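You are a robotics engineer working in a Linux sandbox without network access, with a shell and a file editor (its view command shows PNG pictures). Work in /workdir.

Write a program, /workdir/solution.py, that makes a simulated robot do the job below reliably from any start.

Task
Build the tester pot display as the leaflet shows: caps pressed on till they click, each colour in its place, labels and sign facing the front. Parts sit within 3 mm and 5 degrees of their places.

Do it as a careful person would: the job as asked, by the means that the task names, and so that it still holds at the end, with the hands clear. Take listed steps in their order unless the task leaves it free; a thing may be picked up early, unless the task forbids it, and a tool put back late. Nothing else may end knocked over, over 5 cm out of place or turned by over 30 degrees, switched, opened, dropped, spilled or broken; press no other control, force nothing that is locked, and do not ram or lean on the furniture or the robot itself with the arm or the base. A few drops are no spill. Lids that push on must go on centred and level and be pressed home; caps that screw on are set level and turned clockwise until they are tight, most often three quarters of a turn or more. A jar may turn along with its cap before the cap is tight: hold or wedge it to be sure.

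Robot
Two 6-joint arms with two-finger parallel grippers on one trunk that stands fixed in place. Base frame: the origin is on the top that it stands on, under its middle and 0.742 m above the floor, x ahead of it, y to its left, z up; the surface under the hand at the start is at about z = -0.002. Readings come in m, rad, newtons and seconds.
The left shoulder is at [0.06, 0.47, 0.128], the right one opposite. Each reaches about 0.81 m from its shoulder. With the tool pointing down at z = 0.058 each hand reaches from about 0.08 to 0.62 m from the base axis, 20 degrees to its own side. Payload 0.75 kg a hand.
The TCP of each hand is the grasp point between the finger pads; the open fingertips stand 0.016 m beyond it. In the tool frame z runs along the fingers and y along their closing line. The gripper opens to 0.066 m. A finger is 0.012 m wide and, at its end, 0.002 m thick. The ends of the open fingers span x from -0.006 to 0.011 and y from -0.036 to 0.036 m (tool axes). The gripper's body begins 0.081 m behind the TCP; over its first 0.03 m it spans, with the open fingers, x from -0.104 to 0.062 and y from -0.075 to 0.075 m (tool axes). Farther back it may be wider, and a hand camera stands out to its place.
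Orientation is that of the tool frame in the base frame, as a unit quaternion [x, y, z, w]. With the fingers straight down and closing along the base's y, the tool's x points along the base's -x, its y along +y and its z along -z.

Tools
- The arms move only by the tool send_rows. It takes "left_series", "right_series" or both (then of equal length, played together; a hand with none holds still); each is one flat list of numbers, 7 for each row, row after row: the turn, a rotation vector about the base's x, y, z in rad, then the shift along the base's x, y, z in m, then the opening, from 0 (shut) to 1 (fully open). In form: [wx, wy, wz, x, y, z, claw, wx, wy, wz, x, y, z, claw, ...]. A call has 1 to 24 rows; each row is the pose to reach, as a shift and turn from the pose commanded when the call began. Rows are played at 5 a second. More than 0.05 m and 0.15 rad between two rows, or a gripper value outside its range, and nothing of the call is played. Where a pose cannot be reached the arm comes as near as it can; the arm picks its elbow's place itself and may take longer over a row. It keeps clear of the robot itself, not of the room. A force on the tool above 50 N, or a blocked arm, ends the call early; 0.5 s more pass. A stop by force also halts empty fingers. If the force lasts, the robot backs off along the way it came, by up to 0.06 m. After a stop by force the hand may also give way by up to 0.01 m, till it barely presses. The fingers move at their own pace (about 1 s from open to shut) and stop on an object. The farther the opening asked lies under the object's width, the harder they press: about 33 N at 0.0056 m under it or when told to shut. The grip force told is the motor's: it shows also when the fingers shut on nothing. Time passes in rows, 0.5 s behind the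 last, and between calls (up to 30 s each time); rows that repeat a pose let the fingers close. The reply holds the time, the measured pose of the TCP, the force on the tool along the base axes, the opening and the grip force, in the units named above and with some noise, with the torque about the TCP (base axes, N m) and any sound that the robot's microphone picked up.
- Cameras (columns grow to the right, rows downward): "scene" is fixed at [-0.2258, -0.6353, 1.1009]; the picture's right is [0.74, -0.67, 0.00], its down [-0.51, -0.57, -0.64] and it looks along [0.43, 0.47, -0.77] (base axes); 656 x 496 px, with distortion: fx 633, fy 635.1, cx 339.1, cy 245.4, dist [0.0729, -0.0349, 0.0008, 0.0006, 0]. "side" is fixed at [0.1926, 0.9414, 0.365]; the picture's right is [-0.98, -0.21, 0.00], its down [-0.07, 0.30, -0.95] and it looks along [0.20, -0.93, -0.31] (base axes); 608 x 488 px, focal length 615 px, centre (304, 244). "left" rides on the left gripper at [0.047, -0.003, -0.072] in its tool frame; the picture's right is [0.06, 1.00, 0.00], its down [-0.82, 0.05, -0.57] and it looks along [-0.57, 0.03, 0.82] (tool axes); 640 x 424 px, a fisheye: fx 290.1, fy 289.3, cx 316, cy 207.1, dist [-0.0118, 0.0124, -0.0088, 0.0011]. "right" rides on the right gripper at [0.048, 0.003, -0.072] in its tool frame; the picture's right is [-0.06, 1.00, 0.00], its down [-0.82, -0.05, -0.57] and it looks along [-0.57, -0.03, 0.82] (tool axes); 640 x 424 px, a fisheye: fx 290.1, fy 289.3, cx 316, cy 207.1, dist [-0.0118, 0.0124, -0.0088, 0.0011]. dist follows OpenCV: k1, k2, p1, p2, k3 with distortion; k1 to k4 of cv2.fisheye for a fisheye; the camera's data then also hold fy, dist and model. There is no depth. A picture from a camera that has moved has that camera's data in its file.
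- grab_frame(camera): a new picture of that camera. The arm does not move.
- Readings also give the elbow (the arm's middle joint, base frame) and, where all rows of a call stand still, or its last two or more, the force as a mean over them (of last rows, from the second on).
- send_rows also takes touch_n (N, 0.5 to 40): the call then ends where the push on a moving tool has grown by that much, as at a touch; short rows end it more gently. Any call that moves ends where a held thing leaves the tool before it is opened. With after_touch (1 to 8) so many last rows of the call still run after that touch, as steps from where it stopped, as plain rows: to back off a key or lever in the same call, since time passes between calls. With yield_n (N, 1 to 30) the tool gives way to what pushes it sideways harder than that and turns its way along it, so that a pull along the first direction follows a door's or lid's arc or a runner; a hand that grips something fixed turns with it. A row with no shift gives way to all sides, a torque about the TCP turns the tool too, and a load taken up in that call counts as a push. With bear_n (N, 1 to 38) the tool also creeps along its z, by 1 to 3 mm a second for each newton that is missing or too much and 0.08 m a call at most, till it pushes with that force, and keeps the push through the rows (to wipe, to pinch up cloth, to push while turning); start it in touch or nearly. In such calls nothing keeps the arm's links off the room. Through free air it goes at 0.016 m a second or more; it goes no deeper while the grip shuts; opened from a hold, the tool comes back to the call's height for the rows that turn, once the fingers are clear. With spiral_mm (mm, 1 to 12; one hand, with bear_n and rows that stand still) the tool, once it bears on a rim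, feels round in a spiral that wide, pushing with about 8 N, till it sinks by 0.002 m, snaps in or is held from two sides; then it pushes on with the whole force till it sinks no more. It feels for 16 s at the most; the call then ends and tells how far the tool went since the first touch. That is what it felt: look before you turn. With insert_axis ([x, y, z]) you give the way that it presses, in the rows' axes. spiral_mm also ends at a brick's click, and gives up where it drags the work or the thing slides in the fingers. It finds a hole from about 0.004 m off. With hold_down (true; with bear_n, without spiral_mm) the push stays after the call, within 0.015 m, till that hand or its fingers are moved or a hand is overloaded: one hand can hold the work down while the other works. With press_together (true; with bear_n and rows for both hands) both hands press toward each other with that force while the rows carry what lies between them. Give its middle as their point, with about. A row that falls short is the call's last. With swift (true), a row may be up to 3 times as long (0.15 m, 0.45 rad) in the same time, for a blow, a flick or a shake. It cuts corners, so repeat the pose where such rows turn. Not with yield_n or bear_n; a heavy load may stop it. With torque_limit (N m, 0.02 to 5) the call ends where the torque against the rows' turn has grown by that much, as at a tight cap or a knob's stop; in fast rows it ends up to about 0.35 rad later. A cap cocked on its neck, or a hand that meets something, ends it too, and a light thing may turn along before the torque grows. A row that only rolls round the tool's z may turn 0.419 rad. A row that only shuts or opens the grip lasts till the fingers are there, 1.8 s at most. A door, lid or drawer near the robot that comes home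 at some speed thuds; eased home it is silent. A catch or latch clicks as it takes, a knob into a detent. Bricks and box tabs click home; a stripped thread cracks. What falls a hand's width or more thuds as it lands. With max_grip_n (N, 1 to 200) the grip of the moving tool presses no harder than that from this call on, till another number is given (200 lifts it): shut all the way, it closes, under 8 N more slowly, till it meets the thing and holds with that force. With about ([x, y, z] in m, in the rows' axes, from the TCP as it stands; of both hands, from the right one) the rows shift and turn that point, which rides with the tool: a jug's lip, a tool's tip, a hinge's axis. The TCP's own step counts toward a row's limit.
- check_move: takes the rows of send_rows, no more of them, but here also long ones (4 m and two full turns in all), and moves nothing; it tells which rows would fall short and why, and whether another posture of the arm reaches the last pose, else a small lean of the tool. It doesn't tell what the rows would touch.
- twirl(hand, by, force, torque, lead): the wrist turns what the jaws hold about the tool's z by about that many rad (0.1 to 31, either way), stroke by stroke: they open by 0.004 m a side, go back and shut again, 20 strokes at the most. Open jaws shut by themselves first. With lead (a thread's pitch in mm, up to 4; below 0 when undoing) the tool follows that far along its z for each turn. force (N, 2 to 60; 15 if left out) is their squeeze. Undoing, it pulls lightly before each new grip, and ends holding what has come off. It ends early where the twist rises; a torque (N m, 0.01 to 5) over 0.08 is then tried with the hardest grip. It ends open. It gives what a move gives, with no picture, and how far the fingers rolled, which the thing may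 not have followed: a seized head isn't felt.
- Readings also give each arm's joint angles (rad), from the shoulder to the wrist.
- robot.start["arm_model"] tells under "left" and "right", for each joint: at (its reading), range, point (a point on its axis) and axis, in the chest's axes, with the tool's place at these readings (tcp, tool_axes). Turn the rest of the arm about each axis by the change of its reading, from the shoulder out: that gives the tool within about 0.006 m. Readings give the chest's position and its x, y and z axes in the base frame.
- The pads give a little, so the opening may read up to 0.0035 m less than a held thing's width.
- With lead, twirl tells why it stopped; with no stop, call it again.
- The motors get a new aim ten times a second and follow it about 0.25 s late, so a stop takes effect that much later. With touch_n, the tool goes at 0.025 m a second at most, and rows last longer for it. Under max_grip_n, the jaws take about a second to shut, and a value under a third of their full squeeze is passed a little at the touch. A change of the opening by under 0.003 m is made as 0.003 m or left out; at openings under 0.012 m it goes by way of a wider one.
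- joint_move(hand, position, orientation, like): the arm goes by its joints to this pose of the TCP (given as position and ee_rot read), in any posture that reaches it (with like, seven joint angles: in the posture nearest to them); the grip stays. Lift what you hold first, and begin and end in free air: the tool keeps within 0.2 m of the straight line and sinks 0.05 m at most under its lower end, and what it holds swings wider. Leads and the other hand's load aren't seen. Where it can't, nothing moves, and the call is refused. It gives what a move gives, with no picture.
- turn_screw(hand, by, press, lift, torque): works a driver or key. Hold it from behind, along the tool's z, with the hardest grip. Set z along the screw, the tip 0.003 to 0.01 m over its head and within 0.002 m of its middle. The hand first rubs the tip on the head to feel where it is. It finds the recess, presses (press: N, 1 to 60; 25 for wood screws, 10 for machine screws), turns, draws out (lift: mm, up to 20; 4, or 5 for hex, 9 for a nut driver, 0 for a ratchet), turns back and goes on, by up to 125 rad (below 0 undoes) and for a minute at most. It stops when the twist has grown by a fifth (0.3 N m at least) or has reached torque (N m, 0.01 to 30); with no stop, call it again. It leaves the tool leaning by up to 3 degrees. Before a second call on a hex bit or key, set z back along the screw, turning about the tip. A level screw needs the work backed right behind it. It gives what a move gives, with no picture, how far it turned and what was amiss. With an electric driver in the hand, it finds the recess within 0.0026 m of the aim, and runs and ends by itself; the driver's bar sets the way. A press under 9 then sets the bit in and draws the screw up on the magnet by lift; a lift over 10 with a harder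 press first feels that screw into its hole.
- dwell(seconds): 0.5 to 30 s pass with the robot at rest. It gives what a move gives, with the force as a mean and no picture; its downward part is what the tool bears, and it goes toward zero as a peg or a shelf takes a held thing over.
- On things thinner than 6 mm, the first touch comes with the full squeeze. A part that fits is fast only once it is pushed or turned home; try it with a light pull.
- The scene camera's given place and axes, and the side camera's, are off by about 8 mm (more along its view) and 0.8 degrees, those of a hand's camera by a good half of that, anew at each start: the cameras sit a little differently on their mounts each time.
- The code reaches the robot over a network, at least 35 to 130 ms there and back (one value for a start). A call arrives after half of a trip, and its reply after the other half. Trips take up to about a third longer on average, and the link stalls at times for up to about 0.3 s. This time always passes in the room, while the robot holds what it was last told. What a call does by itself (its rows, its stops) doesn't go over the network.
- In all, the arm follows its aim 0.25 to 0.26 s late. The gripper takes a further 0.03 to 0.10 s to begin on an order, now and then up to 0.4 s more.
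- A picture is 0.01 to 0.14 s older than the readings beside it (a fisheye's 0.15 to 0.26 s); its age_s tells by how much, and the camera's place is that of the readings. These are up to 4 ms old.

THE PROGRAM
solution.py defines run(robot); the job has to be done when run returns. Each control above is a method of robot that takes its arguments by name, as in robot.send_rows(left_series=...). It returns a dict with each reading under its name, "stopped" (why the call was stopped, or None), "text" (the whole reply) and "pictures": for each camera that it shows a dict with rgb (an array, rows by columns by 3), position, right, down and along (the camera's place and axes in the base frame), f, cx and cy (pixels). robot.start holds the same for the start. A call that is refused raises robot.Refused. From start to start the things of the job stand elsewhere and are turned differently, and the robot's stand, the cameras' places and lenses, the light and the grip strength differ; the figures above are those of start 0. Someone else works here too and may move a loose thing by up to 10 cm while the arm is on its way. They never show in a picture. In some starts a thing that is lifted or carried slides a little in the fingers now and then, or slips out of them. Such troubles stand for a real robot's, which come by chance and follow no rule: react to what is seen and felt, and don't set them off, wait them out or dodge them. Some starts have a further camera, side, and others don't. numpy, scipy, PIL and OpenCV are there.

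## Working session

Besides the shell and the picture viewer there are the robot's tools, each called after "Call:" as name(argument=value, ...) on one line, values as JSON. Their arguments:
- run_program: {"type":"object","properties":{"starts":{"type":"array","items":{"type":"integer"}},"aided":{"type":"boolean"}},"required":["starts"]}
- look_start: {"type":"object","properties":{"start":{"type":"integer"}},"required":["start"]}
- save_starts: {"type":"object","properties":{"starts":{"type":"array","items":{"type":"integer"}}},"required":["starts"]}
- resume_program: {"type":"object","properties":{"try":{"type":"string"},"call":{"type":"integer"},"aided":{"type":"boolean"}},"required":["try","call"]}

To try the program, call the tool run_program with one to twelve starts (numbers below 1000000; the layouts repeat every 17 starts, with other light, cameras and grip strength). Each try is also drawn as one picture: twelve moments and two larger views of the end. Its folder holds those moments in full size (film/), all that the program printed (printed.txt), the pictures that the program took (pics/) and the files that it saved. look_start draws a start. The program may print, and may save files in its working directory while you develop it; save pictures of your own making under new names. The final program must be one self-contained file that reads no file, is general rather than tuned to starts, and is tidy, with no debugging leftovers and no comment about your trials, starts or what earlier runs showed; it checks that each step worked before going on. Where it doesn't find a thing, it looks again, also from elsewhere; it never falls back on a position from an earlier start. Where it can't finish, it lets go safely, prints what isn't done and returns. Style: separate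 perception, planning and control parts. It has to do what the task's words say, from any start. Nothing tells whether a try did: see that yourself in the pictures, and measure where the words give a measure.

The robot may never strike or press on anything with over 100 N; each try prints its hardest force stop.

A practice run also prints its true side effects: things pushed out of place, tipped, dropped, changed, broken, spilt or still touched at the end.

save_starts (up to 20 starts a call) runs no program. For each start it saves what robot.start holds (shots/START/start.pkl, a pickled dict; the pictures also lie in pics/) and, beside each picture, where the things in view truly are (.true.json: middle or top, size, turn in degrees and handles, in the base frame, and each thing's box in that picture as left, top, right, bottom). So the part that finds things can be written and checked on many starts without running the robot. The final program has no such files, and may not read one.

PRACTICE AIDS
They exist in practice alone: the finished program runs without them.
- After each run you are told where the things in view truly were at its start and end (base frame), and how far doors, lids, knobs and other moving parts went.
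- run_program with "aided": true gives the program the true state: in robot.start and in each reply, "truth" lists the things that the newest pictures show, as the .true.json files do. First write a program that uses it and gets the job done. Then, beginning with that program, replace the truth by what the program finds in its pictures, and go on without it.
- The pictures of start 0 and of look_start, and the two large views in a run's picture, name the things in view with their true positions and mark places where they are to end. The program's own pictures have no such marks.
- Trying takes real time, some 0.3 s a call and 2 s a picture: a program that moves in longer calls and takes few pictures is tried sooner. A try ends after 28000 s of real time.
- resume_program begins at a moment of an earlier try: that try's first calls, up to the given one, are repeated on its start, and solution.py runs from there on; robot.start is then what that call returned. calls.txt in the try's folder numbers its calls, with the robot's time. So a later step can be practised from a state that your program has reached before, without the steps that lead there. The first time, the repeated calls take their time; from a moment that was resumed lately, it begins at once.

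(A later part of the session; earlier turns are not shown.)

```bash
cd /workdir && cat src/40_search.py src/45_scene.py
```

```text
# ======================================================================================
# Perception: finding things
# ======================================================================================

def likeness(colours, wanted):
    """From 0 to 1: how much each colour is like each wanted one, in hue more than in lightness."""
    colours, wanted = colours + np.float32(0.1), np.array(wanted, np.float32) + np.float32(0.1)
    norms, wanted_norms = np.sqrt(np.einsum("nk,nk->n", colours, colours))[:, None], np.linalg.norm(wanted, axis=1)
    tolerance = 0.055 + 0.25 * np.arccos(np.minimum(wanted.sum(1) / wanted_norms / 3 ** 0.5, 1))
    hue = 1 - colours @ wanted.T / (norms * wanted_norms)
    return np.exp(-hue / tolerance ** 2 - (np.log(norms / wanted_norms) / 0.55) ** 2)


def colour_agreement(points, views, wanted, shun_table=False):
    """For each point and wanted colour, how well the pictures agree that it has this colour."""
    points = points.astype(np.float32)
    total, count = np.zeros((len(points), len(wanted))), np.full((len(points), 1), 0.3)
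    for view in views:
        offsets = points - view.eye.astype(np.float32)
        near = np.flatnonzero(np.einsum("nk,nk->n", offsets, offsets) < 0.55 ** 2)
        near = near[sample(view.clear, view.project(points[near])) > 254]
        colours = view.colours(points[near])
        agreement = likeness(colours, wanted)
        if shun_table:
            agreement *= 1 - 0.8 * np.exp((unit(colours + 0.03) @ unit(view.table + 0.03) - 1) / 0.025 ** 2)[:, None]
        total[near] += agreement
        count[near] += 1
    return total / count


class Area:
    """A rectangle of the table in which to search."""

    def __init__(self, x, y, half_x, half_y=None):
        self.centre, self.half = np.array([x, y]), np.array([half_x, half_y or half_x])

    def spots(self, step, margin=0.0):
        """A grid over the area, and its shape."""
        counts = np.round((self.half + margin) / step).astype(int)
        return self.centre + np.stack(grid(*((count * step, step) for count in counts)), 1), 2 * counts + 1


WORKSPACE = Area(0.39, 0.0, 0.39, 0.68)


def colour_search(kind, rest, views, area, others):
    """The poses, for one way of resting, at which the colours fit a kind best, and how well they fit."""
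    step = np.clip(kind.reach / 5, 2.5 * MM, 4 * MM) if kind.reach < 0.15 else 7 * MM
    count = 2000 if kind.stands_out else 30000
    probes = carry(rest, kind.probes)
    middle = np.r_[probes[:, :2].mean(0), 0]
    probes -= middle
    spots, size = area.spots(step, margin=np.linalg.norm(probes[:, :2], axis=1).max())
    maps = {}
    for level in np.unique(np.round(probes[:, 2], 3)):
        points = np.c_[spots, np.full(len(spots), level)]
        agreement = np.float32(colour_agreement(points, views, kind.colours, not kind.stands_out).max(1).reshape(size))
        agreement -= 0.6 * kind.stands_out * cv2.blur(agreement, (int(2 * kind.reach / step) + 8,) * 2)
        likely = np.flatnonzero(agreement > 0.08)
        agreement.flat[likely[others.distance(points[likely]) < 2 * MM]] = 0
        maps[level] = agreement
    period = kind.period if abs(rest[2, 2]) > 0.999 or kind is LEAFLET else 2 * np.pi
    yaws = np.linspace(0, period, max(1, int(period * kind.reach / step / 1.5)), endpoint=False)
    inside = (np.abs(spots - area.centre) <= area.half + step / 2).all(1)
    found = []
    for yaw in yaws:
        score = sum(cv2.warpAffine(maps[np.round(z, 3)], np.array([[1, 0, -y / step], [0, 1, -x / step]]), size[::-1])
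                    for x, y, z in carry(turn(2, yaw), probes)).ravel() * inside / len(probes)
        best = np.flatnonzero(score > 0.08)
        found.append(np.c_[spots[best], np.full(len(best), yaw), score[best]][np.argsort(-score[best])[:count]])
    found = np.concatenate(found)
    x, y, yaw, scores = found[np.argsort(-found[:, 3])[:count]].T
    return shift(x, y) @ turn(2, yaw) @ shift(*-middle) @ rest, scores


def views_of(kind, pose, views, most=8):
    """The nearest of the views that show a fair part of a thing."""
    points = carry(pose, kind.skin[::len(kind.skin) // 12 + 1])
    good = [view for view in views if (sample(view.clear, view.project(points)) > 254).mean() > 0.25]
    return sorted(good, key=lambda view: np.linalg.norm(view.eye - points.mean(0)))[:most]


def overlaps(kind, pose, others):
    """Whether a thing would lie inside others, leaving aside its foot, which may stand in a socket."""
    body = kind.skin[kind.skin[:, 2] > min(0.2 * kind.height, SOCKET_DEPTH + MM)]
    return (others.distance(carry(pose, (body + 0.1 * kind.middle) / 1.1)) < -MM).mean() > 0.2


def level_frame(kind, pose):
    return shift(*carry(pose, kind.middle))


def search(kind, rests, views, area, others):
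    """Poses at which a kind may be, and how well colours and edges speak for each."""
    poses, scores = [], []
    for rest in rests:
        placed, hues = colour_search(kind, rest, views, area, others)
        round_thing = kind.period == 0 and abs(rest[2, 2]) > 0.999
        edges = edge_scores(kind.shape, placed, views, 2.5, round_thing, samples=30)
        best = np.argsort(-edges * np.sqrt(hues))[:2000]
        for detail in kind.details:
            edges[best] = np.minimum(edges[best], 0.05 + 2 * edge_scores(detail, placed[best], views, 2.5, round_thing))
        poses.append(placed[best])
        scores.append(edges[best] * np.sqrt(hues[best]))
    return np.concatenate(poses), np.concatenate(scores)


def edge_share(shape, pose, views, others):
    """How well the pictures' edges run along those of a shape."""
    found = possible = 0
    for view in views:
        points, pieces, _ = shape.outline(carry(invert(pose), view.eye))
        seen = view.shows(carry(pose, points), others)
        agreement, weight = edge_agreement(view, 1.2, *(view.project(carry(pose, ends[seen]))
                                                        for ends in (points, points + 0.3 * pieces)))
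        found, possible = found + agreement.sum(), possible + weight.sum()
    return max(found, 0) / (possible + 8)


def credit(kind, fit, views, others):
    """From 0 to 1: how surely a fit shows a thing of this kind."""
    hue = colour_agreement(carry(fit.pose, kind.probes), views, kind.colours).max(1).mean()
    if kind is SIGN:
        swatches = np.c_[SWATCHES, np.tile([-2 * MM, 26 * MM], (len(SWATCHES), 1))]
        hue = np.diag(colour_agreement(carry(fit.pose, swatches), views, list(PAINTS.values()))).mean()
    share, *details = (edge_share(shape, fit.pose, views, others) for shape in (kind.shape, *kind.details))
    DBG.append((fit.support, share, hue, *details))  #dev
    completeness = min([1] + [0.2 + 2.6 * detail / max(share, 0.1) for detail in details])
    return np.sqrt(fit.support * share) * min(1, 0.4 + 1.2 * hue) * completeness


def refit(kind, pose, views, others, leeway):
    """A score from 0 to 1, and the fit of a kind near a pose."""
    close = views_of(kind, pose, views)
    fit = fit_pose(kind.shape, pose, close, leeway, others, frame=level_frame(kind, pose))
    return credit(kind, fit, close, others), fit


def best_fits(kind, poses, scores, views, others, leeway, tries):
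    """Scores and fits of a kind at the likeliest of some poses, the best first."""
    middles, found = carry(poses, kind.middle[None])[:, 0], []
    while len(found) < tries and scores.max(initial=0) > 0.04:
        best = scores.argmax()
        alike = np.abs(wrap(heading(poses) - heading(poses[best]), kind.period or 2 * np.pi)) < 0.5
        scores[(np.linalg.norm(middles - middles[best], axis=1) < 18 * MM) & (alike | (kind.period == 0))] = 0
        if not overlaps(kind, poses[best], others):
            found.append(refit(kind, poses[best], views, others, leeway))
    return sorted(found, key=lambda each: -each[0])


# ======================================================================================
# Perception: what is where
# ======================================================================================

@dataclass(eq=False)
class Thing:
    """A thing in the room. A `faced` pot's frame is turned to its label; `seat` is a placed part's pose on the base."""
    kind: Kind
    pose: np.ndarray
    name: str
    faced: bool = False
    held: bool = False
    origin: np.ndarray = None
    seat: np.ndarray = None
    checked: bool = True

    @property
    def shape(self):
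        return LABELLED_POT if self.faced else self.kind.shape

    @property
    def solids(self):
        return self.kind.shape.solids.at(self.pose)

    @property
    def middle(self):
        return carry(self.pose, self.kind.middle)

    @property
    def upright(self):
        return lean(self.pose) < 6 * DEG


class Missing(Setback):
    """A thing is not where it was last seen."""

    def __init__(self, thing):
        super().__init__(f"the {thing.name} is not where it was")
        self.thing = thing


def unspun(kind, pose, before):
    """A round thing's outline does not show a turn about its axis, so that stays as it was."""
    return pose @ turn(2, -heading(invert(before) @ pose)) if kind.period == 0 else pose


def end_for_end(kind, pose):
    return pose @ shift(z=kind.body_height) @ turn(1, np.pi)


def rolled_level(kind, pose):
    """Roll a round thing that lies on its side until its y axis is level, for the fingers close along that."""
    return pose @ turn(2, np.arctan2(pose[2, 1], pose[2, 0])) if kind.period == 0 and abs(pose[2, 2]) < 0.9 else pose


def paint_at(points, views):
    """The name of the paint that fits the colour of some points best."""
    return list(PAINTS)[colour_agreement(points, views, list(PAINTS.values())).sum(0).argmax()]


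ROUND = np.arange(120) * 3 * DEG


def creaminess(pot, views, others, heights, painted):
    """For each angle round a pot, from -1 to 1: whether it has the label's colour at some heights, against another."""
    out = np.c_[np.sin(ROUND), -np.cos(ROUND), 0 * ROUND]
    label, weight = np.zeros(len(ROUND)), np.zeros(len(ROUND))
    tint = unit(np.add(CREAM, 0.1)) - unit(np.add(PAINTS[pot.name], 0.1))
    for view in views:
        plain = carry(pot.pose, 21 * MM * out + painted * MM * UP)
        facing = (unit(view.eye - plain) * (out @ pot.pose[:3, :3].T)).sum(1)
        trust = np.clip(facing - 0.25, 0, 0.4) * view.shows(plain, others) / np.linalg.norm(view.eye - pot.middle)
        paint = unit(view.colours(plain) + 0.1)
        for height in heights:
            ring = carry(pot.pose, POT_RADIUS * out + height * MM * UP)
            share = (unit(view.colours(ring) + 0.1) - paint) @ tint / (tint @ tint)
            seen = trust * view.shows(ring, others)
            label, weight = label + seen * np.clip(4 * share - 1.8, -1, 1), weight + seen
    return label / (weight + 0.5 * len(heights))


def read_label(pot, views, others):
    """The turn about its axis that takes a pot's front to the middle of its label, if that shows clearly."""
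    window = np.where(np.abs(wrap(ROUND[:, None] - ROUND)) < LABEL_ANGLE, 1, -1)
    scores = window @ creaminess(pot, views, others, (13, 19, 27, 32), 44)
    best = scores.argmax()
    rival = scores[np.abs(wrap(ROUND - ROUND[best])) > 14 * DEG].max()
    DBG.append((pot.name, scores[best], scores[best] - rival))  #dev
    return ROUND[best] if scores[best] - rival > 3 else None


class Scene:
    """The things on the table, as far as the pictures have shown them."""

    STOCK = {POT: 9, SHELVES["long shelf"]: 1, SHELVES["short shelf"]: 1, ARCH: 1, SIGN: 1, POSTS["long post"]: 2,
             CAP: 2, POSTS["short post"]: 2}
    RAISED = {ARCH: 8 * MM, SIGN: 5 * MM, POSTS["long post"]: 5 * MM}
    STANDS = {ARCH: box([-0.105, -0.025, -8 * MM], [0.105, 0.025, 0]),
              SIGN: box([-0.087, -0.02, -5 * MM], [0.087, 0.02, 0]) + box([-0.087, -0.01, 0], [0.087, 0.01, 13 * MM])}
    STANDING, LEANING = freedom(10, 10, 1.5, 0.5, 0.5, 10), freedom(10, 10, 1, 3, 3, 10)
    SETTLED, LYING = freedom(10, 10, 0.4, 0.3, 0.3, 10), freedom(10, 10, 8, 12, 12, 10)
    ALOFT, IN_PLACE = freedom(4, 4, 1, 1, 1, 2), freedom(1, 1, 1, 0.5, 0.5, 4)
    CELL = 20 * MM

    def __init__(self):
        self.table = 0.0
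        self.base = None
        self.things, self.lost = [], []
        self.fixtures = robot_solids(self.table)
        self.clutter = Solids()
        self.bare_spots = np.zeros((0, 2))

    @property
    def seated(self):
        return [thing for thing in self.things if thing.seat is not None]

    @property
    def loose(self):
        return [thing for thing in self.things if thing.seat is None and thing.kind in self.STOCK]

    def of(self, kind):
        return [thing for thing in self.things if thing.kind is kind]

    def solids(self, *without):
        return sum((thing.solids for thing in self.things if not thing.held and thing not in without), self.fixtures)

    # ---- the first look round

    def set_base(self, pose):
        self.table, self.base = pose[2, 3], Thing(BASE, pose, "base", seat=np.eye(4))
        self.things.append(self.base)

    def take_stock(self, views):
        """Find the things as they are laid out, and note the parts that were not seen."""
        self.fence_in(self.find(LEAFLET, 1, views))
        self.find(CUP, 3, views)
        for kind, count in self.STOCK.items():
            if kind is POSTS["long post"]:
                self.find_rack(views)
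            for thing in self.find(kind, count, views):
                self.note_stand(thing)
        self.name_pots(views)
        self.lost = [Thing(POT, None, name) for name in PAINTS if all(pot.name != name for pot in self.of(POT))]
        self.lost += [Thing(kind, None, kind.name) for kind, count in self.STOCK.items() if kind is not POT
                      for _ in range(count - len(self.of(kind)))]

    def note_stand(self, thing):
        if thing.kind in self.STANDS and thing.upright and 2.5 * MM < thing.pose[2, 3] - self.table < 12 * MM:
            self.fixtures += self.STANDS[thing.kind].at(thing.pose)

    def fence_in(self, leaflets):
        """The wall behind the leaflet, and the leaflets of the next work places, which stand in line with it."""
        for leaflet in leaflets:
            ground = shift(*leaflet.pose[:3, 3]) @ turn(2, heading(leaflet.pose))
            self.fixtures += box([-1.5, 0.185, -0.02], [1.5, 0.5, 1]).at(ground)
            for side in (-1, 1):
                self.fixtures += LEAFLET.shape.solids.at(leaflet.pose @ shift(0.74 * side))

    def candidates(self, kind, views, area, others, tries, any_way=False):
        """Scores and fits, the best first, of things that stand as they are laid out, or else rest any way."""
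        rests = [shift(z=self.RAISED.get(kind, 0)) @ kind.rests[0]]
        if any_way:
            bearers = [BASE, *SHELVES.values()] + [POT] * (kind.period > 0)
            tops = {round(thing.seat[2, 3] + thing.kind.height, 3) for thing in self.seated if thing.kind in bearers}
            rests = kind.sprawls([0, 11 * MM, *(top - 2 * MM for top in tops)])
< truncated lines 318-319 >
...G, tries)

    def find(self, kind, count, views):
        """Add things of a kind until the scene has that many of them."""
        found, wanted = [], count - len(self.of(kind))
        for score, fit in self.candidates(kind, views, WORKSPACE, self.solids(), wanted + 7) if wanted else []:
            if score > kind.sure and len(found) < wanted and not overlaps(kind, fit.pose, self.solids()):
                found.append(Thing(kind, fit.pose, kind.name))
                self.things.append(found[-1])
        return found

    def find_rack(self, views):
        """The rack lies round the foot of a long post; the posts then stand in its holes."""
        post, others = POSTS["long post"], self.solids()
        feet = [fit.pose[:2, 3] for _, fit in self.candidates(post, views, WORKSPACE, others, 5)]
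        ways = np.concatenate([turn(2, np.arange(120) * 3 * DEG) @ shift(x) for x in RACK_HOLES[2:]])
        poses = np.array([shift(*foot, self.table) @ ways for foot in feet]).reshape(-1, 4, 4)
        fits = best_fits(RACK, poses, edge_scores(RACK.shape, poses, views, 2.5), views, others, self.STANDING, 3)
        if fits and fits[0][0] > RACK.sure:
            self.things.append(Thing(RACK, fits[0][1].pose, RACK.name))
            poses = fits[0][1].pose @ shift(RACK_HOLES, 0, self.RAISED[post])
            fits = best_fits(post, poses, np.ones(len(poses)), views, self.solids(), self.STANDING, len(poses))
            self.things += [Thing(post, fit.pose, post.name) for score, fit in fits[:2] if score > 0.85 * post.sure]

    def name_pots(self, views):
        pots = self.of(POT)
        lids = np.array([carry(pot.pose, [0, 0, 48 * MM]) for pot in pots]).reshape(-1, 3)
        agreement = colour_agreement(lids, views, list(PAINTS.values()))
        for row, column in zip(*linear_sum_assignment(-np.log(agreement + 1e-3))):
            pots[row].name = list(PAINTS)[column]
            self.face(pots[row], views_of(POT, pots[row].pose, views, most=12))

    def map_table(self, views):
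        """Note where the table is bare, and where things that are no part of the job lie on it."""
        spots, size = WORKSPACE.spots(self.CELL / 2)
        points = np.c_[spots, np.full(len(spots), self.table)]
        agreement = colour_agreement(points, views, [np.mean([view.table for view in views], 0)]).reshape(size)
        unexplained = self.solids().distance(points + 10 * MM * UP).reshape(size) > 22 * MM
        covered = cv2.morphologyEx(np.uint8((agreement < 0.22) & unexplained), cv2.MORPH_OPEN, np.ones((2, 2)))
        spots, half = spots.reshape(*size, 2), self.CELL / 4
        for row, column in zip(*np.nonzero(np.diff(covered[::2], axis=1, prepend=0) == 1)):
            first, length = spots[2 * row, column], np.argmin(np.r_[covered[2 * row, column:], 0])
            self.clutter += box([*(first - [2 * half, half]), self.table],
                                [*(first + [2 * half, (2 * length - 1) * half]), self.table + 30 * MM])
        self.bare_spots = spots[::2, ::2][cv2.erode(np.float32(agreement), np.ones((5, 5)))[::2, ::2] > 0.45]

    # ---- keeping track

    def lose(self, thing):
        thing.held, thing.faced, thing.seat = False, False, None
        if thing in self.things:
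            self.things.remove(thing)
            self.lost.append(thing)

    def regain(self, thing, pose):
        thing.pose = pose
        self.lost.remove(thing)
        self.things.append(thing)

    def has_room(self, kind, pose, others):
        """Whether a thing could rest there: not afloat, and not sunk into anything firm but a socket."""
        skin = carry(pose, kind.skin)
        above_table = skin[:, 2].min() - self.table
        afloat = above_table > 32 * MM and others.distance(skin).min() > 6 * MM
        sunk = lean(pose) > 15 * DEG and self.solids(*self.loose).distance(skin).min() < -8 * MM
        return not (above_table < -6 * MM or afloat or sunk or overlaps(kind, pose, others))

    def traces(self, thing, views, area):
        """Scores and poses, the best first, of what might be a lost thing: in an area, or near its last pose."""
        kind, others = thing.kind, self.solids(thing)
        if kind is POT:
            kind = replace(POT, colours=[PAINTS[thing.name]], probes=lattice([0], [0], (6, 47)))
        fits = [each for any_way in (False, True) for each in self.candidates(kind, views, area, others, 6, any_way)]
        fits += [] if thing.pose is None else [refit(kind, thing.pose, views, others, self.LYING)]
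        fits += [refit(kind, end_for_end(kind, fit.pose), views, others, self.LYING)
                 for _, fit in fits if fit.support > 0.4]
        found = [(score - 0.02 * (lean(fit.pose) > 6 * DEG), rolled_level(kind, fit.pose)) for score, fit in fits
                 if self.has_room(kind, fit.pose, others)
                 and (thing.kind is not POT or paint_at(carry(fit.pose, kind.probes), views) == thing.name)]
        TRACE("  traces", thing.name, *["%.2f %s %.0f" % (s, _fmt(p[:3, 3] / MM), lean(p) / DEG) for s, p in sorted(found, key=lambda e: -e[0])[:3]])  #dev
        return sorted(found, key=lambda each: -each[0])

    def tell_ends(self, thing, views):
        """Both ends look much alike, but a pot's label lies nearer to its bottom and a shelf's top has recesses."""
        kind, others, wrong_way = thing.kind, self.solids(thing), False
        if kind is POT:
            low, high = (creaminess(thing, views, others, [height], 52 - height).clip(0).sum() for height in (12, 40))
            wrong_way = high > 2 * low + 3
            TRACE("  ends", thing.name, "%.1f %.1f" % (low, high))  #dev
        elif kind in SHELVES.values() and thing.pose[2, 2] < 0:
            plain, recessed = (refit(kind, pose, views, others, self.LYING)[0]
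                               for pose in (thing.pose, end_for_end(kind, thing.pose)))
            wrong_way = recessed > 0.84 * plain
            TRACE("  ends", thing.name, "%.2f %.2f" % (plain, recessed))  #dev
        if wrong_way:
            thing.pose = end_for_end(kind, thing.pose)

    def face(self, pot, views):
        """Turn a pot's frame to its label, if the pictures show where that is."""
        others = self.solids(pot)
        angle = read_label(pot, views, others)
        if angle is not None:
            fit = fit_pose(LABELLED_POT, pot.pose @ turn(2, angle), views, self.IN_PLACE, others, (4, 2))
            pot.pose, pot.faced = fit.pose, True
        return angle is not None

    def resight(self, thing, views, span=12 * MM):
        """Fit a resting thing anew near its known pose; gives the fit, and how surely it shows the thing."""
        kind, others, frame = thing.kind, self.solids(thing), level_frame(thing.kind, thing.pose)
        if thing.held:
            frame[:3, :3] = views[0].tool[:3, :3]
        swing = 0 if kind.period == 0 and thing.upright else 6 * DEG
        x, y, yaw = grid((span, 2 * MM), (span, 2 * MM), (swing, 1.5 * DEG))
        trials = frame @ shift(x, y) @ turn(2, yaw) @ invert(frame) @ thing.pose
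        pose = trials[np.argmax(edge_scores(kind.shape, trials, views, 3) - 0.003 * np.hypot(x, y) / MM)]
        leeway = self.ALOFT if thing.held else self.SETTLED if thing.upright else self.LEANING
        fit = fit_pose(kind.shape, pose, views, leeway, others, frame=level_frame(kind, pose))
        fit.pose = unspun(kind, fit.pose, thing.pose)
        return fit, credit(kind, fit, views, others)

    def resight_neighbours(self, thing, views):
        """A thing that fell may have shoved the loose parts beside it."""
        for other in self.loose:
            if other is not thing and other.solids.distance(carry(thing.pose, thing.kind.skin)).min() < 15 * MM:
                fit, score = self.resight(other, views, 30 * MM)
                TRACE("  neighbour", other.name, "%.2f" % score, to_twist(invert(other.pose) @ fit.pose) / UNITS)  #dev
                other.pose = fit.pose if score > other.kind.sure else other.pose

    # ---- the display

    def fit_display(self, pose, views, near=(0, 0, 0), load=Solids()):
        """Fit the base, with the parts that stand firm on it, above all near one of its points."""
        shape, others = Shape(), self.solids(*self.seated) + load
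        for thing in self.seated:
            if thing.kind is POT:
                others += POT.shape.solids.at(pose @ thing.seat)
            else:
                shape.add_shape(thing.kind.shape, thing.seat)
        return fit_pose(shape, pose, views, freedom(1.5, 1.5, 1, 0.3, 0.3, 0.7), others, (12, 6, 3, 2),
                        frame=pose @ shift(*near))

    def sight_display(self, views, near, load=Solids()):
        """The base's pose as these pictures show it."""
        fit = self.fit_display(self.base.pose, views, near, load)
        TRACE("  display", "%.2f %.0f" % (fit.support, fit.amount), to_twist(invert(self.base.pose @ shift(*near)) @ fit.pose @ shift(*near)) / UNITS, fit.spread(near) / MM)  #dev
        if fit.refuted:
            raise Missing(self.base)
        if fit.spread()[:2].max() < 0.5 * MM:
            self.move_display(fit.pose)
        return fit.pose

    def move_display(self, pose):
        level = shift(*pose[:2, 3], self.table) @ turn(2, heading(pose))
        for thing in self.seated:
            thing.pose = level @ thing.seat

    def sight_seat(self, step, views, load):
        """Where a step's seat is. The posts have some play, so a part that they carry is fitted by itself."""
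        if step.support == "table":
            return self.base.pose @ step.seat
        base = self.sight_display(views, step.seat[:3, 3], load)
        support = next(thing for thing in self.seated if thing.name == step.support)
        if support is self.base:
            return base @ step.seat
        fit = fit_pose(support.kind.shape, base @ support.seat, views, freedom(1, 1, 0.5, 0.2, 0.2, 0.4),
                       self.solids(support) + load, frame=base @ step.seat)
        TRACE("  support", "%.2f %.0f" % (fit.support, fit.amount), to_twist(invert(base @ step.seat) @ fit.pose @ invert(support.seat) @ step.seat) / UNITS)  #dev
        return fit.pose @ invert(support.seat) @ step.seat

    def find_display(self, views):
        """Find the base anew, after it was moved."""
        area, others = Area(*self.base.pose[:2, 3], 0.13), self.solids(*self.seated)
        poses = [self.base.pose] + [fit.pose for _, fit in self.candidates(BASE, views, area, others, 6)]
        fit = max((self.fit_display(pose, views) for pose in poses), key=lambda each: each.support)
        TRACE("  base", "%.2f %.0f" % (fit.support, fit.amount), to_twist(invert(self.base.pose) @ fit.pose) / UNITS)  #dev
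        if fit.refuted:
            raise Missing(self.base)
        self.move_display(fit.pose)

    def sight_seated(self, things, views):
        """For seated things: the pose at which each is seen, and how far that is off its seat (infinite if unseen)."""
        base, sightings = self.sight_display(views, np.mean([thing.seat[:3, 3] for thing in things], 0)), []
        for thing in things:
            kind, seat = thing.kind, base @ thing.seat
            fit = fit_pose(kind.shape, seat, views, freedom(1, 1, 1, 1.5, 1.5, 1), self.solids(thing), (12, 6, 3, 2))
            pose = unspun(kind, fit.pose, seat)
            miss = np.linalg.norm(carry(pose, kind.skin) - carry(seat, kind.skin), axis=1).max()
            TRACE("  misfit", thing.name, "%.2f %.0f" % (fit.support, fit.amount), to_twist(invert(seat) @ pose) / UNITS, "%.1f" % (miss / MM))  #dev
            sightings.append((pose, np.inf if fit.refuted else miss))
        return sightings

    def label_turn(self, pot, views):
        """How far a seated pot's label is turned from the front, and how unsure that is (infinitely, if unseen)."""
        others = self.solids(pot)
        pose = unspun(POT, fit_pose(POT.shape, pot.pose, views, self.IN_PLACE, others).pose, pot.pose)
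        angle = read_label(replace(pot, pose=pose), views, others)
        if angle is None:
            TRACE("  label", pot.name, DBG[-1], None)  #dev
            return 0.0, np.inf
        fit = fit_pose(LABELLED_POT, pose @ turn(2, angle), views, self.IN_PLACE, others, (4, 2))
        TRACE("  label", pot.name, DBG[-1], "%.0f" % (wrap(angle) / DEG), "%.1f" % (heading(invert(self.base.pose) @ fit.pose) / DEG), "sd %.2f" % (np.sqrt(fit.covariance[5, 5]) / DEG))  #dev
        return heading(invert(self.base.pose) @ fit.pose), np.sqrt(fit.covariance[5, 5])

    # ---- in the fingers

    def sight_held(self, thing, hold, view, front=None):
        """The pose of a thing in the fingers: near its hold (the tool's pose in its frame), unless it has slid."""
        shape, pose, pads = thing.kind.shape, view.tool @ invert(hold), view.tool @ shift(*PADS)
        x, z, swing = grid((12 * MM, 2 * MM), (12 * MM, 2 * MM), (16 * DEG, 2 * DEG))
        trials = pads @ shift(x, 0, z) @ turn(1, swing) @ invert(pads) @ pose
        starts = pose, trials[edge_scores(shape, trials, [front or view], 3, samples=80).argmax()]
        if thing.kind is SIGN:
            return self.sight_held_sign(starts, pads, view, front)
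        leeways = freedom(1.5, 0.3, 1, 0.5, 2, 0.7), freedom(5, 0.3, 5, 0.5, 8, 1)
        kept, moved = (fit_pose(shape, start, [view], leeway, expected=pose, frame=pads, wobble=Eye.STEADY / 2)
                       for start, leeway in zip(starts, leeways))
        slid = moved.support - kept.support > max(0.03, 0.38 - moved.support / 2)
        TRACE("  held", "%.2f %.2f %.0f" % (kept.support, moved.support, kept.amount), *(to_twist(invert(pads) @ fit.pose @ invert(pose) @ pads) / UNITS for fit in (kept, moved)), "SLID" * int(slid))  #dev
        return unspun(thing.kind, (moved if slid else kept).pose, pose)

    def sight_held_sign(self, starts, pads, view, front):
        """Seen edge on, the sign shows only where its plane is; a slide within that plane shows from the front."""
        pose, pitch = starts[0], SWATCHES[1] - SWATCHES[0]
        if front:
            in_plane = freedom(5, 0.01, 5, 0.01, 8, 0.01)
            fits = [fit_pose(SIGN.shape, start @ shift(x), [front], in_plane, self.solids(), expected=pose, frame=pads)
                    for x in (0, -pitch, pitch) for start in starts]
            TRACE("  front", *("%.2f" % credit(SIGN, f, [front], self.solids()) for f in fits), "%.0f" % fits[0].amount, to_twist(invert(pose) @ max(fits, key=lambda fit: credit(SIGN, fit, [front], self.solids())).pose) / UNITS)  #dev
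            pose = max(fits, key=lambda fit: credit(SIGN, fit, [front], self.solids())).pose
        fit = fit_pose(SIGN.shape, pose, [view], freedom(0.01, 0.2, 0.01, 0.2, 0.01, 0.3), reaches=(3, 2), frame=pads,
                       wobble=Eye.STEADY / 2)
        TRACE("  held", "%.2f %.0f" % (fit.support, fit.amount), to_twist(invert(pads) @ fit.pose @ invert(pose) @ pads) / UNITS)  #dev
        return fit.pose
```

View /workdir/view/a.png

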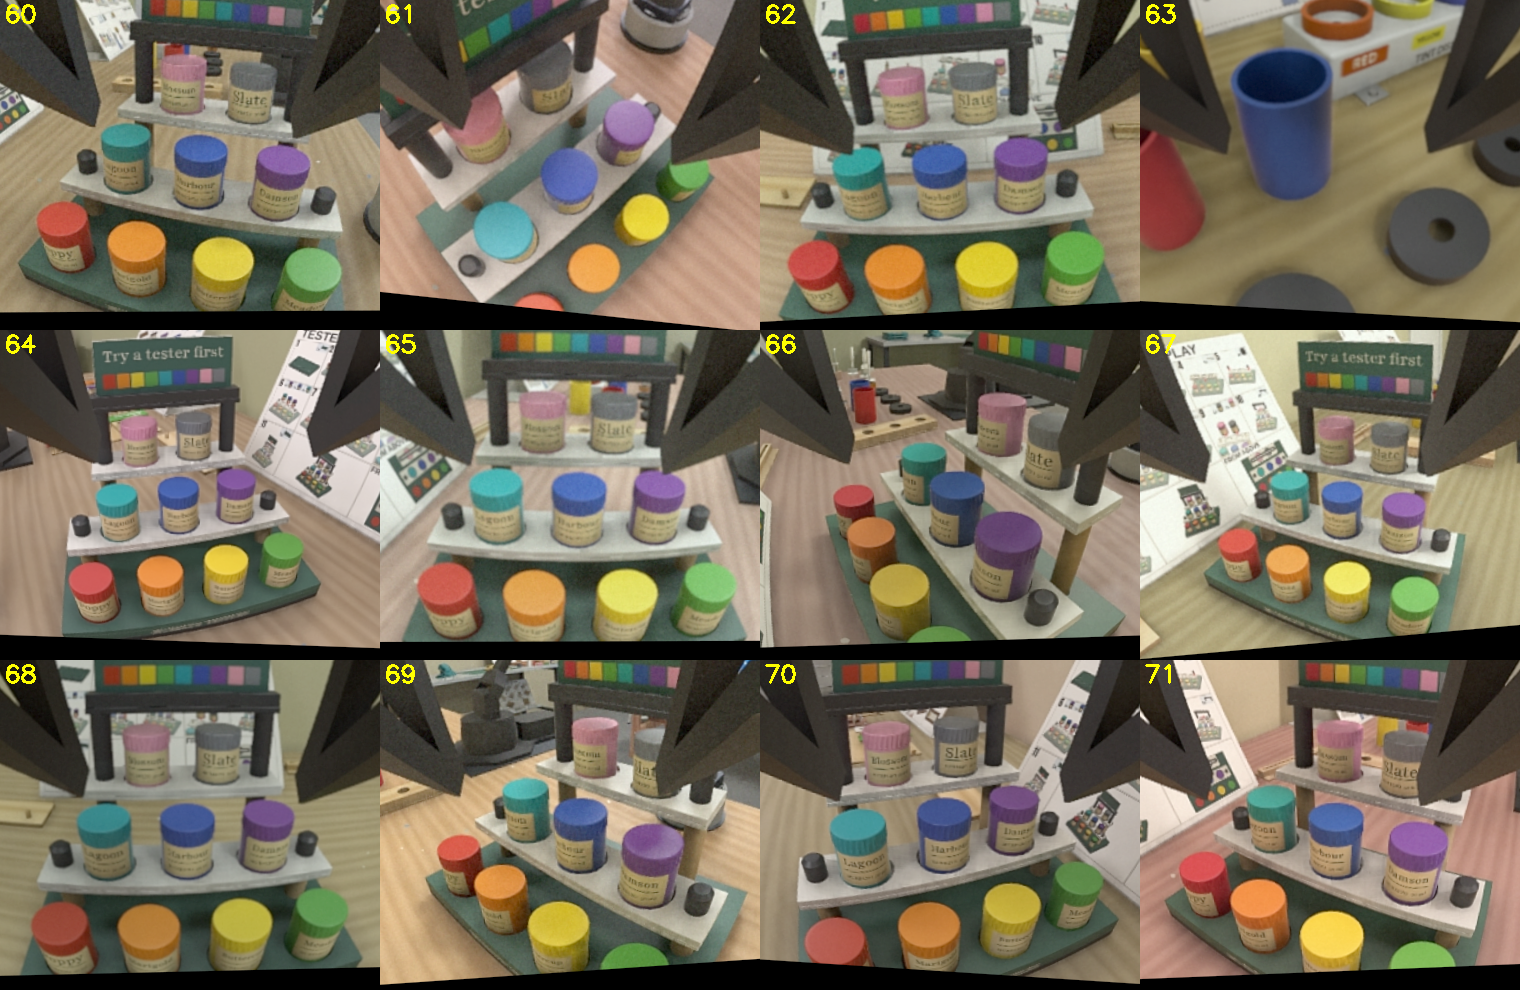

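```bash
cd /workdir; grep -n "def candidates" -A16 src/45_scene.py; cat src/27_kinds.py; for r in 033_start12 035_start12 039_start46; do echo == $r; grep "short post\|stock" runs/$r/trace.txt | cut -c1-200 | head -14; done; cat dev/hooks.py | cut -c1-200; head -5 runs/042_start63/calls.txt | cut -c1-200
```

```text
161:    def candidates(self, kind, views, area, others, tries, any_way=False):
162-        """Scores and fits, the best first, of things that stand as they are laid out, or else rest any way."""
163-        rests = [shift(z=self.RAISED.get(kind, 0)) @ kind.rests[0]]
164-        if any_way:
165-            bearers = [BASE, *SHELVES.values()] + [POT] * (kind.period > 0)
166-            tops = {round(thing.seat[2, 3] + thing.kind.height, 3) for thing in self.seated if thing.kind in bearers}
167-            rests = kind.sprawls([0, 11 * MM, *(top - 2 * MM for top in tops)])
168-        poses, scores = search(kind, shift(z=self.table) @ rests, views, area, others)
169-        return best_fits(kind, poses, scores, views, others, self.LYING if any_way else self.STANDING, tries)
170-
171-    def find(self, kind, count, views):
172-        """Add things of a kind until the scene has that many of them."""
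173-        found, wanted = [], count - len(self.of(kind))
174-        for score, fit in self.candidates(kind, views, WORKSPACE, self.solids(), wanted + 7) if wanted else []:
175-            if score > kind.sure and len(found) < wanted and not overlaps(kind, fit.pose, self.solids()):
176-                found.append(Thing(kind, fit.pose, kind.name))
177-                self.things.append(found[-1])


@dataclass(eq=False)
class Kind:
    """A kind of thing. Its colours, as shares of white, show at its probe points from any side.

    `period` is the turn about z after which it looks the same (0 if it is round), and `rests` are
    its poses when it rests on a level top, the upright one first. A fit that scores over `sure`
    shows such a thing, and for that each of its `details` has to show too.
    """
    name: str
    shape: Shape
    colours: list
    probes: np.ndarray
    period: float
    rests: list = field(default_factory=lambda: [np.eye(4)])
    stands_out: bool = True
    sure: float = 0.55
    details: tuple = ()

    def __post_init__(self):
        self.probes = np.array(self.probes, float).reshape(-1, 3)
        self.skin = self.shape.skin(8 * MM)
        self.height = self.shape.edges[:, 0, 2].max()
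        self.body_height = POST_SIZES.get(self.name, [self.height])[0]
        self.middle = self.height / 2 * UP
        self.reach = np.linalg.norm(self.skin - self.middle, axis=1).max()

    def sprawls(self, levels):
        """Its poses once it has fallen: flat on tops at some levels, or with one end propped up."""
        poses = [shift(z=level) @ rest for rest in self.rests for level in levels]
        for rest in self.rests:
            spans = np.ptp(carry(rest, self.skin), axis=0)
            if spans[:2].max() > 2 * spans[2]:
                rises = np.array([-44, -22, 22, 44] if self.period == 0 else [22, 44]) * MM
                for tilted in turn(1 - spans.argmax(), np.arcsin(rises / spans.max())) @ rest:
                    poses.append(shift(z=-carry(tilted, self.skin)[:, 2].min()) @ tilted)
        return poses


def on_side(half_width):
    return [shift(z=half_width) @ turn(0, sign * np.pi / 2) for sign in (1, -1)]


def rolling(radius):
    return shift(z=radius) @ turn(1, -np.pi / 2)


def upside_down(height):
    return shift(z=height) @ turn(0, np.pi)


WHITE, BLACK, CREAM = (1.0, 1.0, 1.0), (0.2, 0.2, 0.2), (0.7, 0.6, 0.42)
WOOD, LIT_WOOD = (0.68, 0.53, 0.35), (0.88, 0.72, 0.53)
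PAINTS = {"red": (0.89, 0.28, 0.28), "orange": (1.04, 0.6, 0.23), "yellow": (1.01, 0.95, 0.3),
          "green": (0.44, 0.79, 0.35), "teal": (0.3, 0.75, 0.78), "blue": (0.27, 0.39, 0.81),
          "purple": (0.55, 0.37, 0.73), "pink": (1.08, 0.72, 0.92), "grey": (0.5, 0.52, 0.54)}

BASE = Kind("base", base_shape(), [(0.31, 0.45, 0.41)], lattice((-125, -60, 0, 60, 125), (-85, -25, 30, 85), [26]),
            2 * np.pi)
POT = Kind("pot", pot_shape(), list(PAINTS.values()), lattice([0], [0], [47]), 0,
           [np.eye(4), rolling(21 * MM), upside_down(POT_HEIGHT)], sure=0.42)
LABELLED_POT = pot_shape(with_label=True)
POSTS = {name: Kind(name, post_shape(*size), [WOOD, LIT_WOOD], lattice([0], [0], np.linspace(15, size[0] / MM - 4, 3)),
                    0, [np.eye(4), rolling(POST_RADIUS)], stands_out=False, sure=0.39, details=post_details(*size))
         for name, size in POST_SIZES.items()}
CAP = Kind("cap", cap_shape(), [BLACK], lattice([0], [0], [9]), 0,
           [np.eye(4), rolling(CAP_RADIUS), upside_down(CAP_HEIGHT)], sure=0.48)
SHELVES = {name: Kind(name, shelf_shape(count, hole), [WHITE],
                      lattice(np.linspace(-hole, hole, 5) / MM * 1.1, (-20, 20), [10]), np.pi,
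                      [np.eye(4), upside_down(SHELF_THICKNESS)])
           for name, (count, hole) in SHELF_SIZES.items()}
ARCH = Kind("arch", arch_shape(), [BLACK], np.r_[lattice((-70, -25, 25, 70), [0], [72]), lattice((-73, 73), [0], [30])],
            np.pi, [np.eye(4), on_side(ARCH_WIDTH / 2)[0], upside_down(ARCH_HEIGHT)])
SIGN = Kind("sign", sign_shape(), [(0.17, 0.27, 0.22)], lattice((-60, -20, 20, 60), [0], (39, 64)),
            2 * np.pi, [np.eye(4), *on_side(SIGN_SIZE[1] / 2)], sure=0.37)
RACK = Kind("rack", rack_shape(), [(0.85, 0.72, 0.55)], lattice((-110, -60, 0, 60, 110), (-17, 17), [21]), np.pi,
            sure=0.45)
CUP = Kind("cup", cup_shape(), [(0.65, 0.17, 0.12), (0.8, 0.72, 0.1), (0.15, 0.2, 0.55)], lattice([0], [0], [30]), 0,
           sure=0.35)
LEAFLET = Kind("leaflet", leaflet_shape(), [WHITE], lattice((-195, -100, 0, 100, 195), [0], (15, 150)), 2 * np.pi,
               [shift(z=4 * MM) @ turn(0, -30 * DEG)])
== 033_start12
167 267s stock ['short post'] []
167 267s   traces short post 0.41 [584.1 -372.9 7.6] 89 0.40 [580.1 -340.7 7.5] 88 0.39 [589.7 -422.6 7.8] 89
180 321s   traces short post 0.28 [595.4 -432.0 14.3] 87 0.28 [591.0 -414.5 16.9] 90 0.28 [589.3 -385.1 29.7] 87
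193 344s   traces short post 0.27 [589.7 -415.6 7.3] 89 0.23 [563.0 -316.6 21.9] 91 0.20 [576.3 -431.0 18.6] 93
205 365s   traces short post 0.24 [567.3 -287.4 19.9] 92 0.23 [574.6 -316.7 11.0] 82 0.22 [568.6 -283.2 14.4] 84
217 382s   traces short post 0.49 [417.4 -489.0 70.6] 179 0.47 [409.7 -511.5 -5.2] 0 0.42 [422.9 -471.2 72.6] 179
230 405s   traces short post 0.22 [413.2 -464.5 12.3] 90 0.22 [354.0 -461.9 38.6] 94 0.21 [375.2 -457.6 37.6] 96
244 434s   traces short post 0.32 [587.5 -359.3 12.3] 90 0.30 [577.6 -281.7 12.5] 90 0.27 [565.2 -325.7 28.9] 90
256 454s   traces short post 0.29 [741.7 -385.3 3.3] 91 0.25 [753.3 -499.5 -8.3] 85 0.25 [736.1 -462.8 9.0] 99
268 473s   traces short post 0.49 [564.0 -345.1 31.7] 90 0.45 [570.0 -408.8 34.1] 91 0.45 [563.0 -334.2 31.5] 89
280 493s   traces short post 0.26 [575.5 -401.7 28.3] 90 0.25 [586.4 -390.5 35.2] 97 0.25 [569.2 -352.3 28.2] 90
293 515s   traces short post 0.24 [566.1 -331.5 34.1] 91 0.21 [571.0 -315.5 14.5] 87 0.20 [567.7 -286.4 19.3] 97
306 537s   traces short post 0.25 [586.3 -393.0 13.1] 91 0.21 [566.9 -352.2 16.3] 89 0.21 [581.1 -402.5 15.7] 89
318 556s   traces short post 0.37 [587.5 -389.2 7.4] 86 0.36 [574.6 -337.3 25.2] 95 0.35 [586.5 -415.7 20.9] 84
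== 035_start12
201 325s stock ['short post'] []
201 325s   traces short post 0.63 [268.6 -407.7 3.9] 71 0.24 [383.3 660.3 -4.4] 52 0.21 [481.6 160.5 -4.9] 0
214 378s   traces short post 0.66 [268.8 -407.7 3.8] 71 0.66 [268.8 -407.7 3.8] 71 0.66 [268.8 -407.7 3.8] 71
419 676s STEP short post right 1.1   tilt 30
423 684s   track short post score 0.74 (0.89 0.61 0.74 0.47 0.47) moved [0.4 -0.1 -0.4 0.0 -0.1 0.0]
427 688s   track short post score 0.72 (0.87 0.60 0.71 0.47 0.44) moved [0.1 -0.0 0.4 0.0 0.1 -0.0]
456 721s   misfit short post 0.88 65 [-0.2 0.0 0.5 0.0 0.6 -0.0] 0.9
456 721s STEP short post right 0.1   tilt 10
460 729s   track short post score 0.50 (0.65 0.38 0.72 0.16 0.33) moved [0.5 -0.2 -0.0 -0.1 0.0 0.0]
464 733s   track short post score 0.54 (0.71 0.42 0.73 0.28 0.31) moved [-0.4 -0.1 0.1 0.0 0.2 -0.0]
493 766s   misfit short post 0.69 35 [-0.1 0.1 0.4 0.1 0.3 -0.0] 0.5
1089 1551s   misfit short post 0.76 16 [-0.5 -0.2 -0.0 0.1 -0.7 0.0] 1.6
1089 1551s   misfit short post 0.73 20 [0.1 0.6 -0.0 -0.6 -0.3 -0.0] 1.5
== 039_start46
201 309s stock [] []
359 539s STEP short post right 0.0   tilt 0
363 547s   track short post score 0.52 (0.76 0.36 0.62 0.12 0.33) moved [0.1 -0.6 0.1 -0.2 -0.0 -0.0]
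367 551s   track short post score 0.50 (0.77 0.42 0.40 0.24 0.41) moved [0.0 -0.0 -0.0 -0.1 -0.0 -0.0]
372 560s SETBACK the right arm was stopped: TEST DROP short post row 14 of 24
390 588s   traces short post 0.27 [475.8 -139.3 33.0] 92 0.23 [286.2 89.3 14.5] 96 0.20 [263.3 -295.3 1.4] 55
405 620s   traces short post 0.16 [463.5 -226.5 -0.5] 69 0.12 [434.7 -160.3 3.4] 58 0.12 [437.9 -156.1 1.2] 83
419 647s   traces short post 0.15 [342.2 121.5 45.0] 126 0.12 [313.2 84.0 43.5] 126 0.09 [359.9 85.4 28.7] 87
434 676s   traces short post 0.12 [312.6 -304.6 4.0] 56 0.11 [253.3 -298.8 30.6] 90 0.07 [204.5 -235.6 31.0] 97
449 706s   traces short post 0.22 [371.9 83.9 7.9] 72 0.19 [368.8 137.9 26.9] 86 0.15 [417.4 78.6 4.5] 90
464 741s   traces short post 0.16 [399.9 -203.6 39.2] 100 0.04 [382.2 -374.6 21.5] 4 0.03 [329.1 -257.4 17.0] 98
478 777s   traces short post 0.22 [504.3 160.4 1.3] 9 0.21 [504.9 164.2 -4.4] 0 0.19 [490.3 37.4 23.5] 90
492 812s   traces short post 0.22 [577.4 -292.8 -4.0] 0 0.18 [388.4 -354.1 39.5] 124 0.12 [462.9 -179.5 19.7] 107
506 852s   traces short post 0.15 [361.1 287.7 31.4] 94 0.14 [378.6 321.6 24.7] 101 0.14 [224.8 229.9 23.7] 86
"""exec'd at the end of the dev build: tracing, snapshots, resume"""
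import pickle as _pk, time as _time, io as _io, os as _os
np.set_printoptions(linewidth=220,suppress=True,precision=1,floatmode='fixed')
DBG=[]; UNITS=freedom(1,1,1,1,1,1); _S=dict(n=0,truth=None,clock=0,job=None,looks=[],log=None,T=None)
def _fmt(a):
    if isinstance(a,np.ndarray): return '['+' '.join('%.1f'%x for x in a.ravel())+']'
    if isinstance(a,tuple): return '('+' '.join('%.2f'%x if isinstance(x,(float,np.floating)) else str(x) for x in a)+')'
    return str(a)
def TRACE(*a,thing=None):
    if _S['log'] is None: _S['log']=open('trace.txt','w',buffering=1)
    _S['log'].write('%d %.0fs '%(_S['n'],_S['clock'])+' '.join(map(_fmt,a))+'\n')
_KINDS={k.name:k for k in [BASE,POT,CAP,ARCH,SIGN,RACK,CUP,LEAFLET,*POSTS.values(),*SHELVES.values()]}
class _P(_pk.Pickler):
    def persistent_id(s,o):
        if isinstance(o,Kind): return ('kind',o.name)
        if isinstance(o,type) and globals().get(o.__name__) is o: return ('class',o.__name__)
        if isinstance(o,_Proxy): return ('robot',0)
        if type(o).__name__=='method': return ('big',0)
        if isinstance(o,Lens): return ('lens',[s for s,a in _S['job'].arms.items() if a.eye.lens is o][0])
        if isinstance(o,np.ndarray) and o.size>100000: return ('big',0)
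def _load(f,robot=None,lenses=None):
    class U(_pk.Unpickler):
        def persistent_load(s,p): return _KINDS[p[1]] if p[0]=='kind' else globals()[p[1]] if p[0]=='class' else robot if p[0]=='robot' else lenses[p[1]] if p[0]=='lens' else None
    job=U(open(f,'rb')).load()
    for a in job.arms.values():
        a.eye.__dict__.setdefault('table',np.array([.75,.62,.47])); a.eye.masks={}; a.eye.disc=np.uint8(a.eye.lens.rays[...,2]>np.cos(Lens.FIELD))*255
    return job
def SNAPSHOT(job,tag='step'):
    _os.makedirs('snap',exist_ok=True)
    with open('snap/%s%04d.pkl'%(tag,_S['n']),'wb') as f: _P(f).dump(job)
    if tag=='step': TRACE('snapshot cpu %.0f'%_time.process_time())
def RESTORE(job):
    if RESUME:
        f='/workdir/runs/%s/snap/step%04d.pkl'%RESUME
        job=_load(f if _os.path.exists(f) else f.replace('/step','/look'),job.arms['left'].robot,{s:a.eye.lens for s,a in job.arms.items()}); _S['n']=RESUME[1]
        fresh=leaflet_steps(); job.placed={fresh[job.steps.index(k)]:v for k,v in job.placed.items()}; job.steps=fresh; job.tries=Counter()
    _S['job']=job; return job
class _Proxy:
    def __init__(s,r):
        s._r=r; s.start=dict(r.start); s.Refused=r.Refused
        if RESUME:
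            import json
            f='/workdir/runs/%s/lenses.pkl'%RESUME[0]
            P=_pk.load(open(f,'rb')) if _os.path.exists(f) else _pk.load(open('/workdir/shots/%s/start.pkl'%RESUME[0].split('start')[1],'rb'))['pictures']
            s.start['pictures']={h:dict(P[h],rgb=np.zeros((424,640,3),np.uint8)) for h in('left','right')}
        _pk.dump({h:{k:v for k,v in s.start['pictures'][h].items() if k!='rgb'} for h in('left','right')},open('lenses.pkl','wb'))
    def __getattr__(s,k):
        def f(**a):
            _S['n']+=1; r=getattr(s._r,k)(**a); _S['clock']=r.get('clock',_S['clock'])
            extra=[l for l in r['text'].split('\n') if l.strip() and not l.startswith(('left_','right_','chest','clock','left joints allow','right joints allow','stops so far'))]
            if extra and (k!='grab_frame' or _S.get('verbose')): TRACE('    >',k,' | '.join(extra)[:300])
            if _S.get('verbose'): print(_S['n'],k,sorted(set(r)-_S.setdefault('keys',set()))); _S['keys']|=set(r)
            if k=='grab_frame':
                if r.get('truth'): _S['looks'].append((_S['n'],r['truth']))
                if _S['job'].scene.base is not None: SNAPSHOT(_S['job'],'look')
            else:
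                _S['last']=r
            return r
        return f
_run=run
def run(robot):
    try: _run(_Proxy(robot))
    finally:
        _pk.dump((robot.start.get('truth'),_S['looks']),open('truth.pkl','wb')); print('cpu %.0f'%_time.process_time())
1 0.9 s joint_move
2 4.8 s send_rows
3 5.6 s joint_move
4 6.5 s joint_move
5 9.7 s send_rows
```

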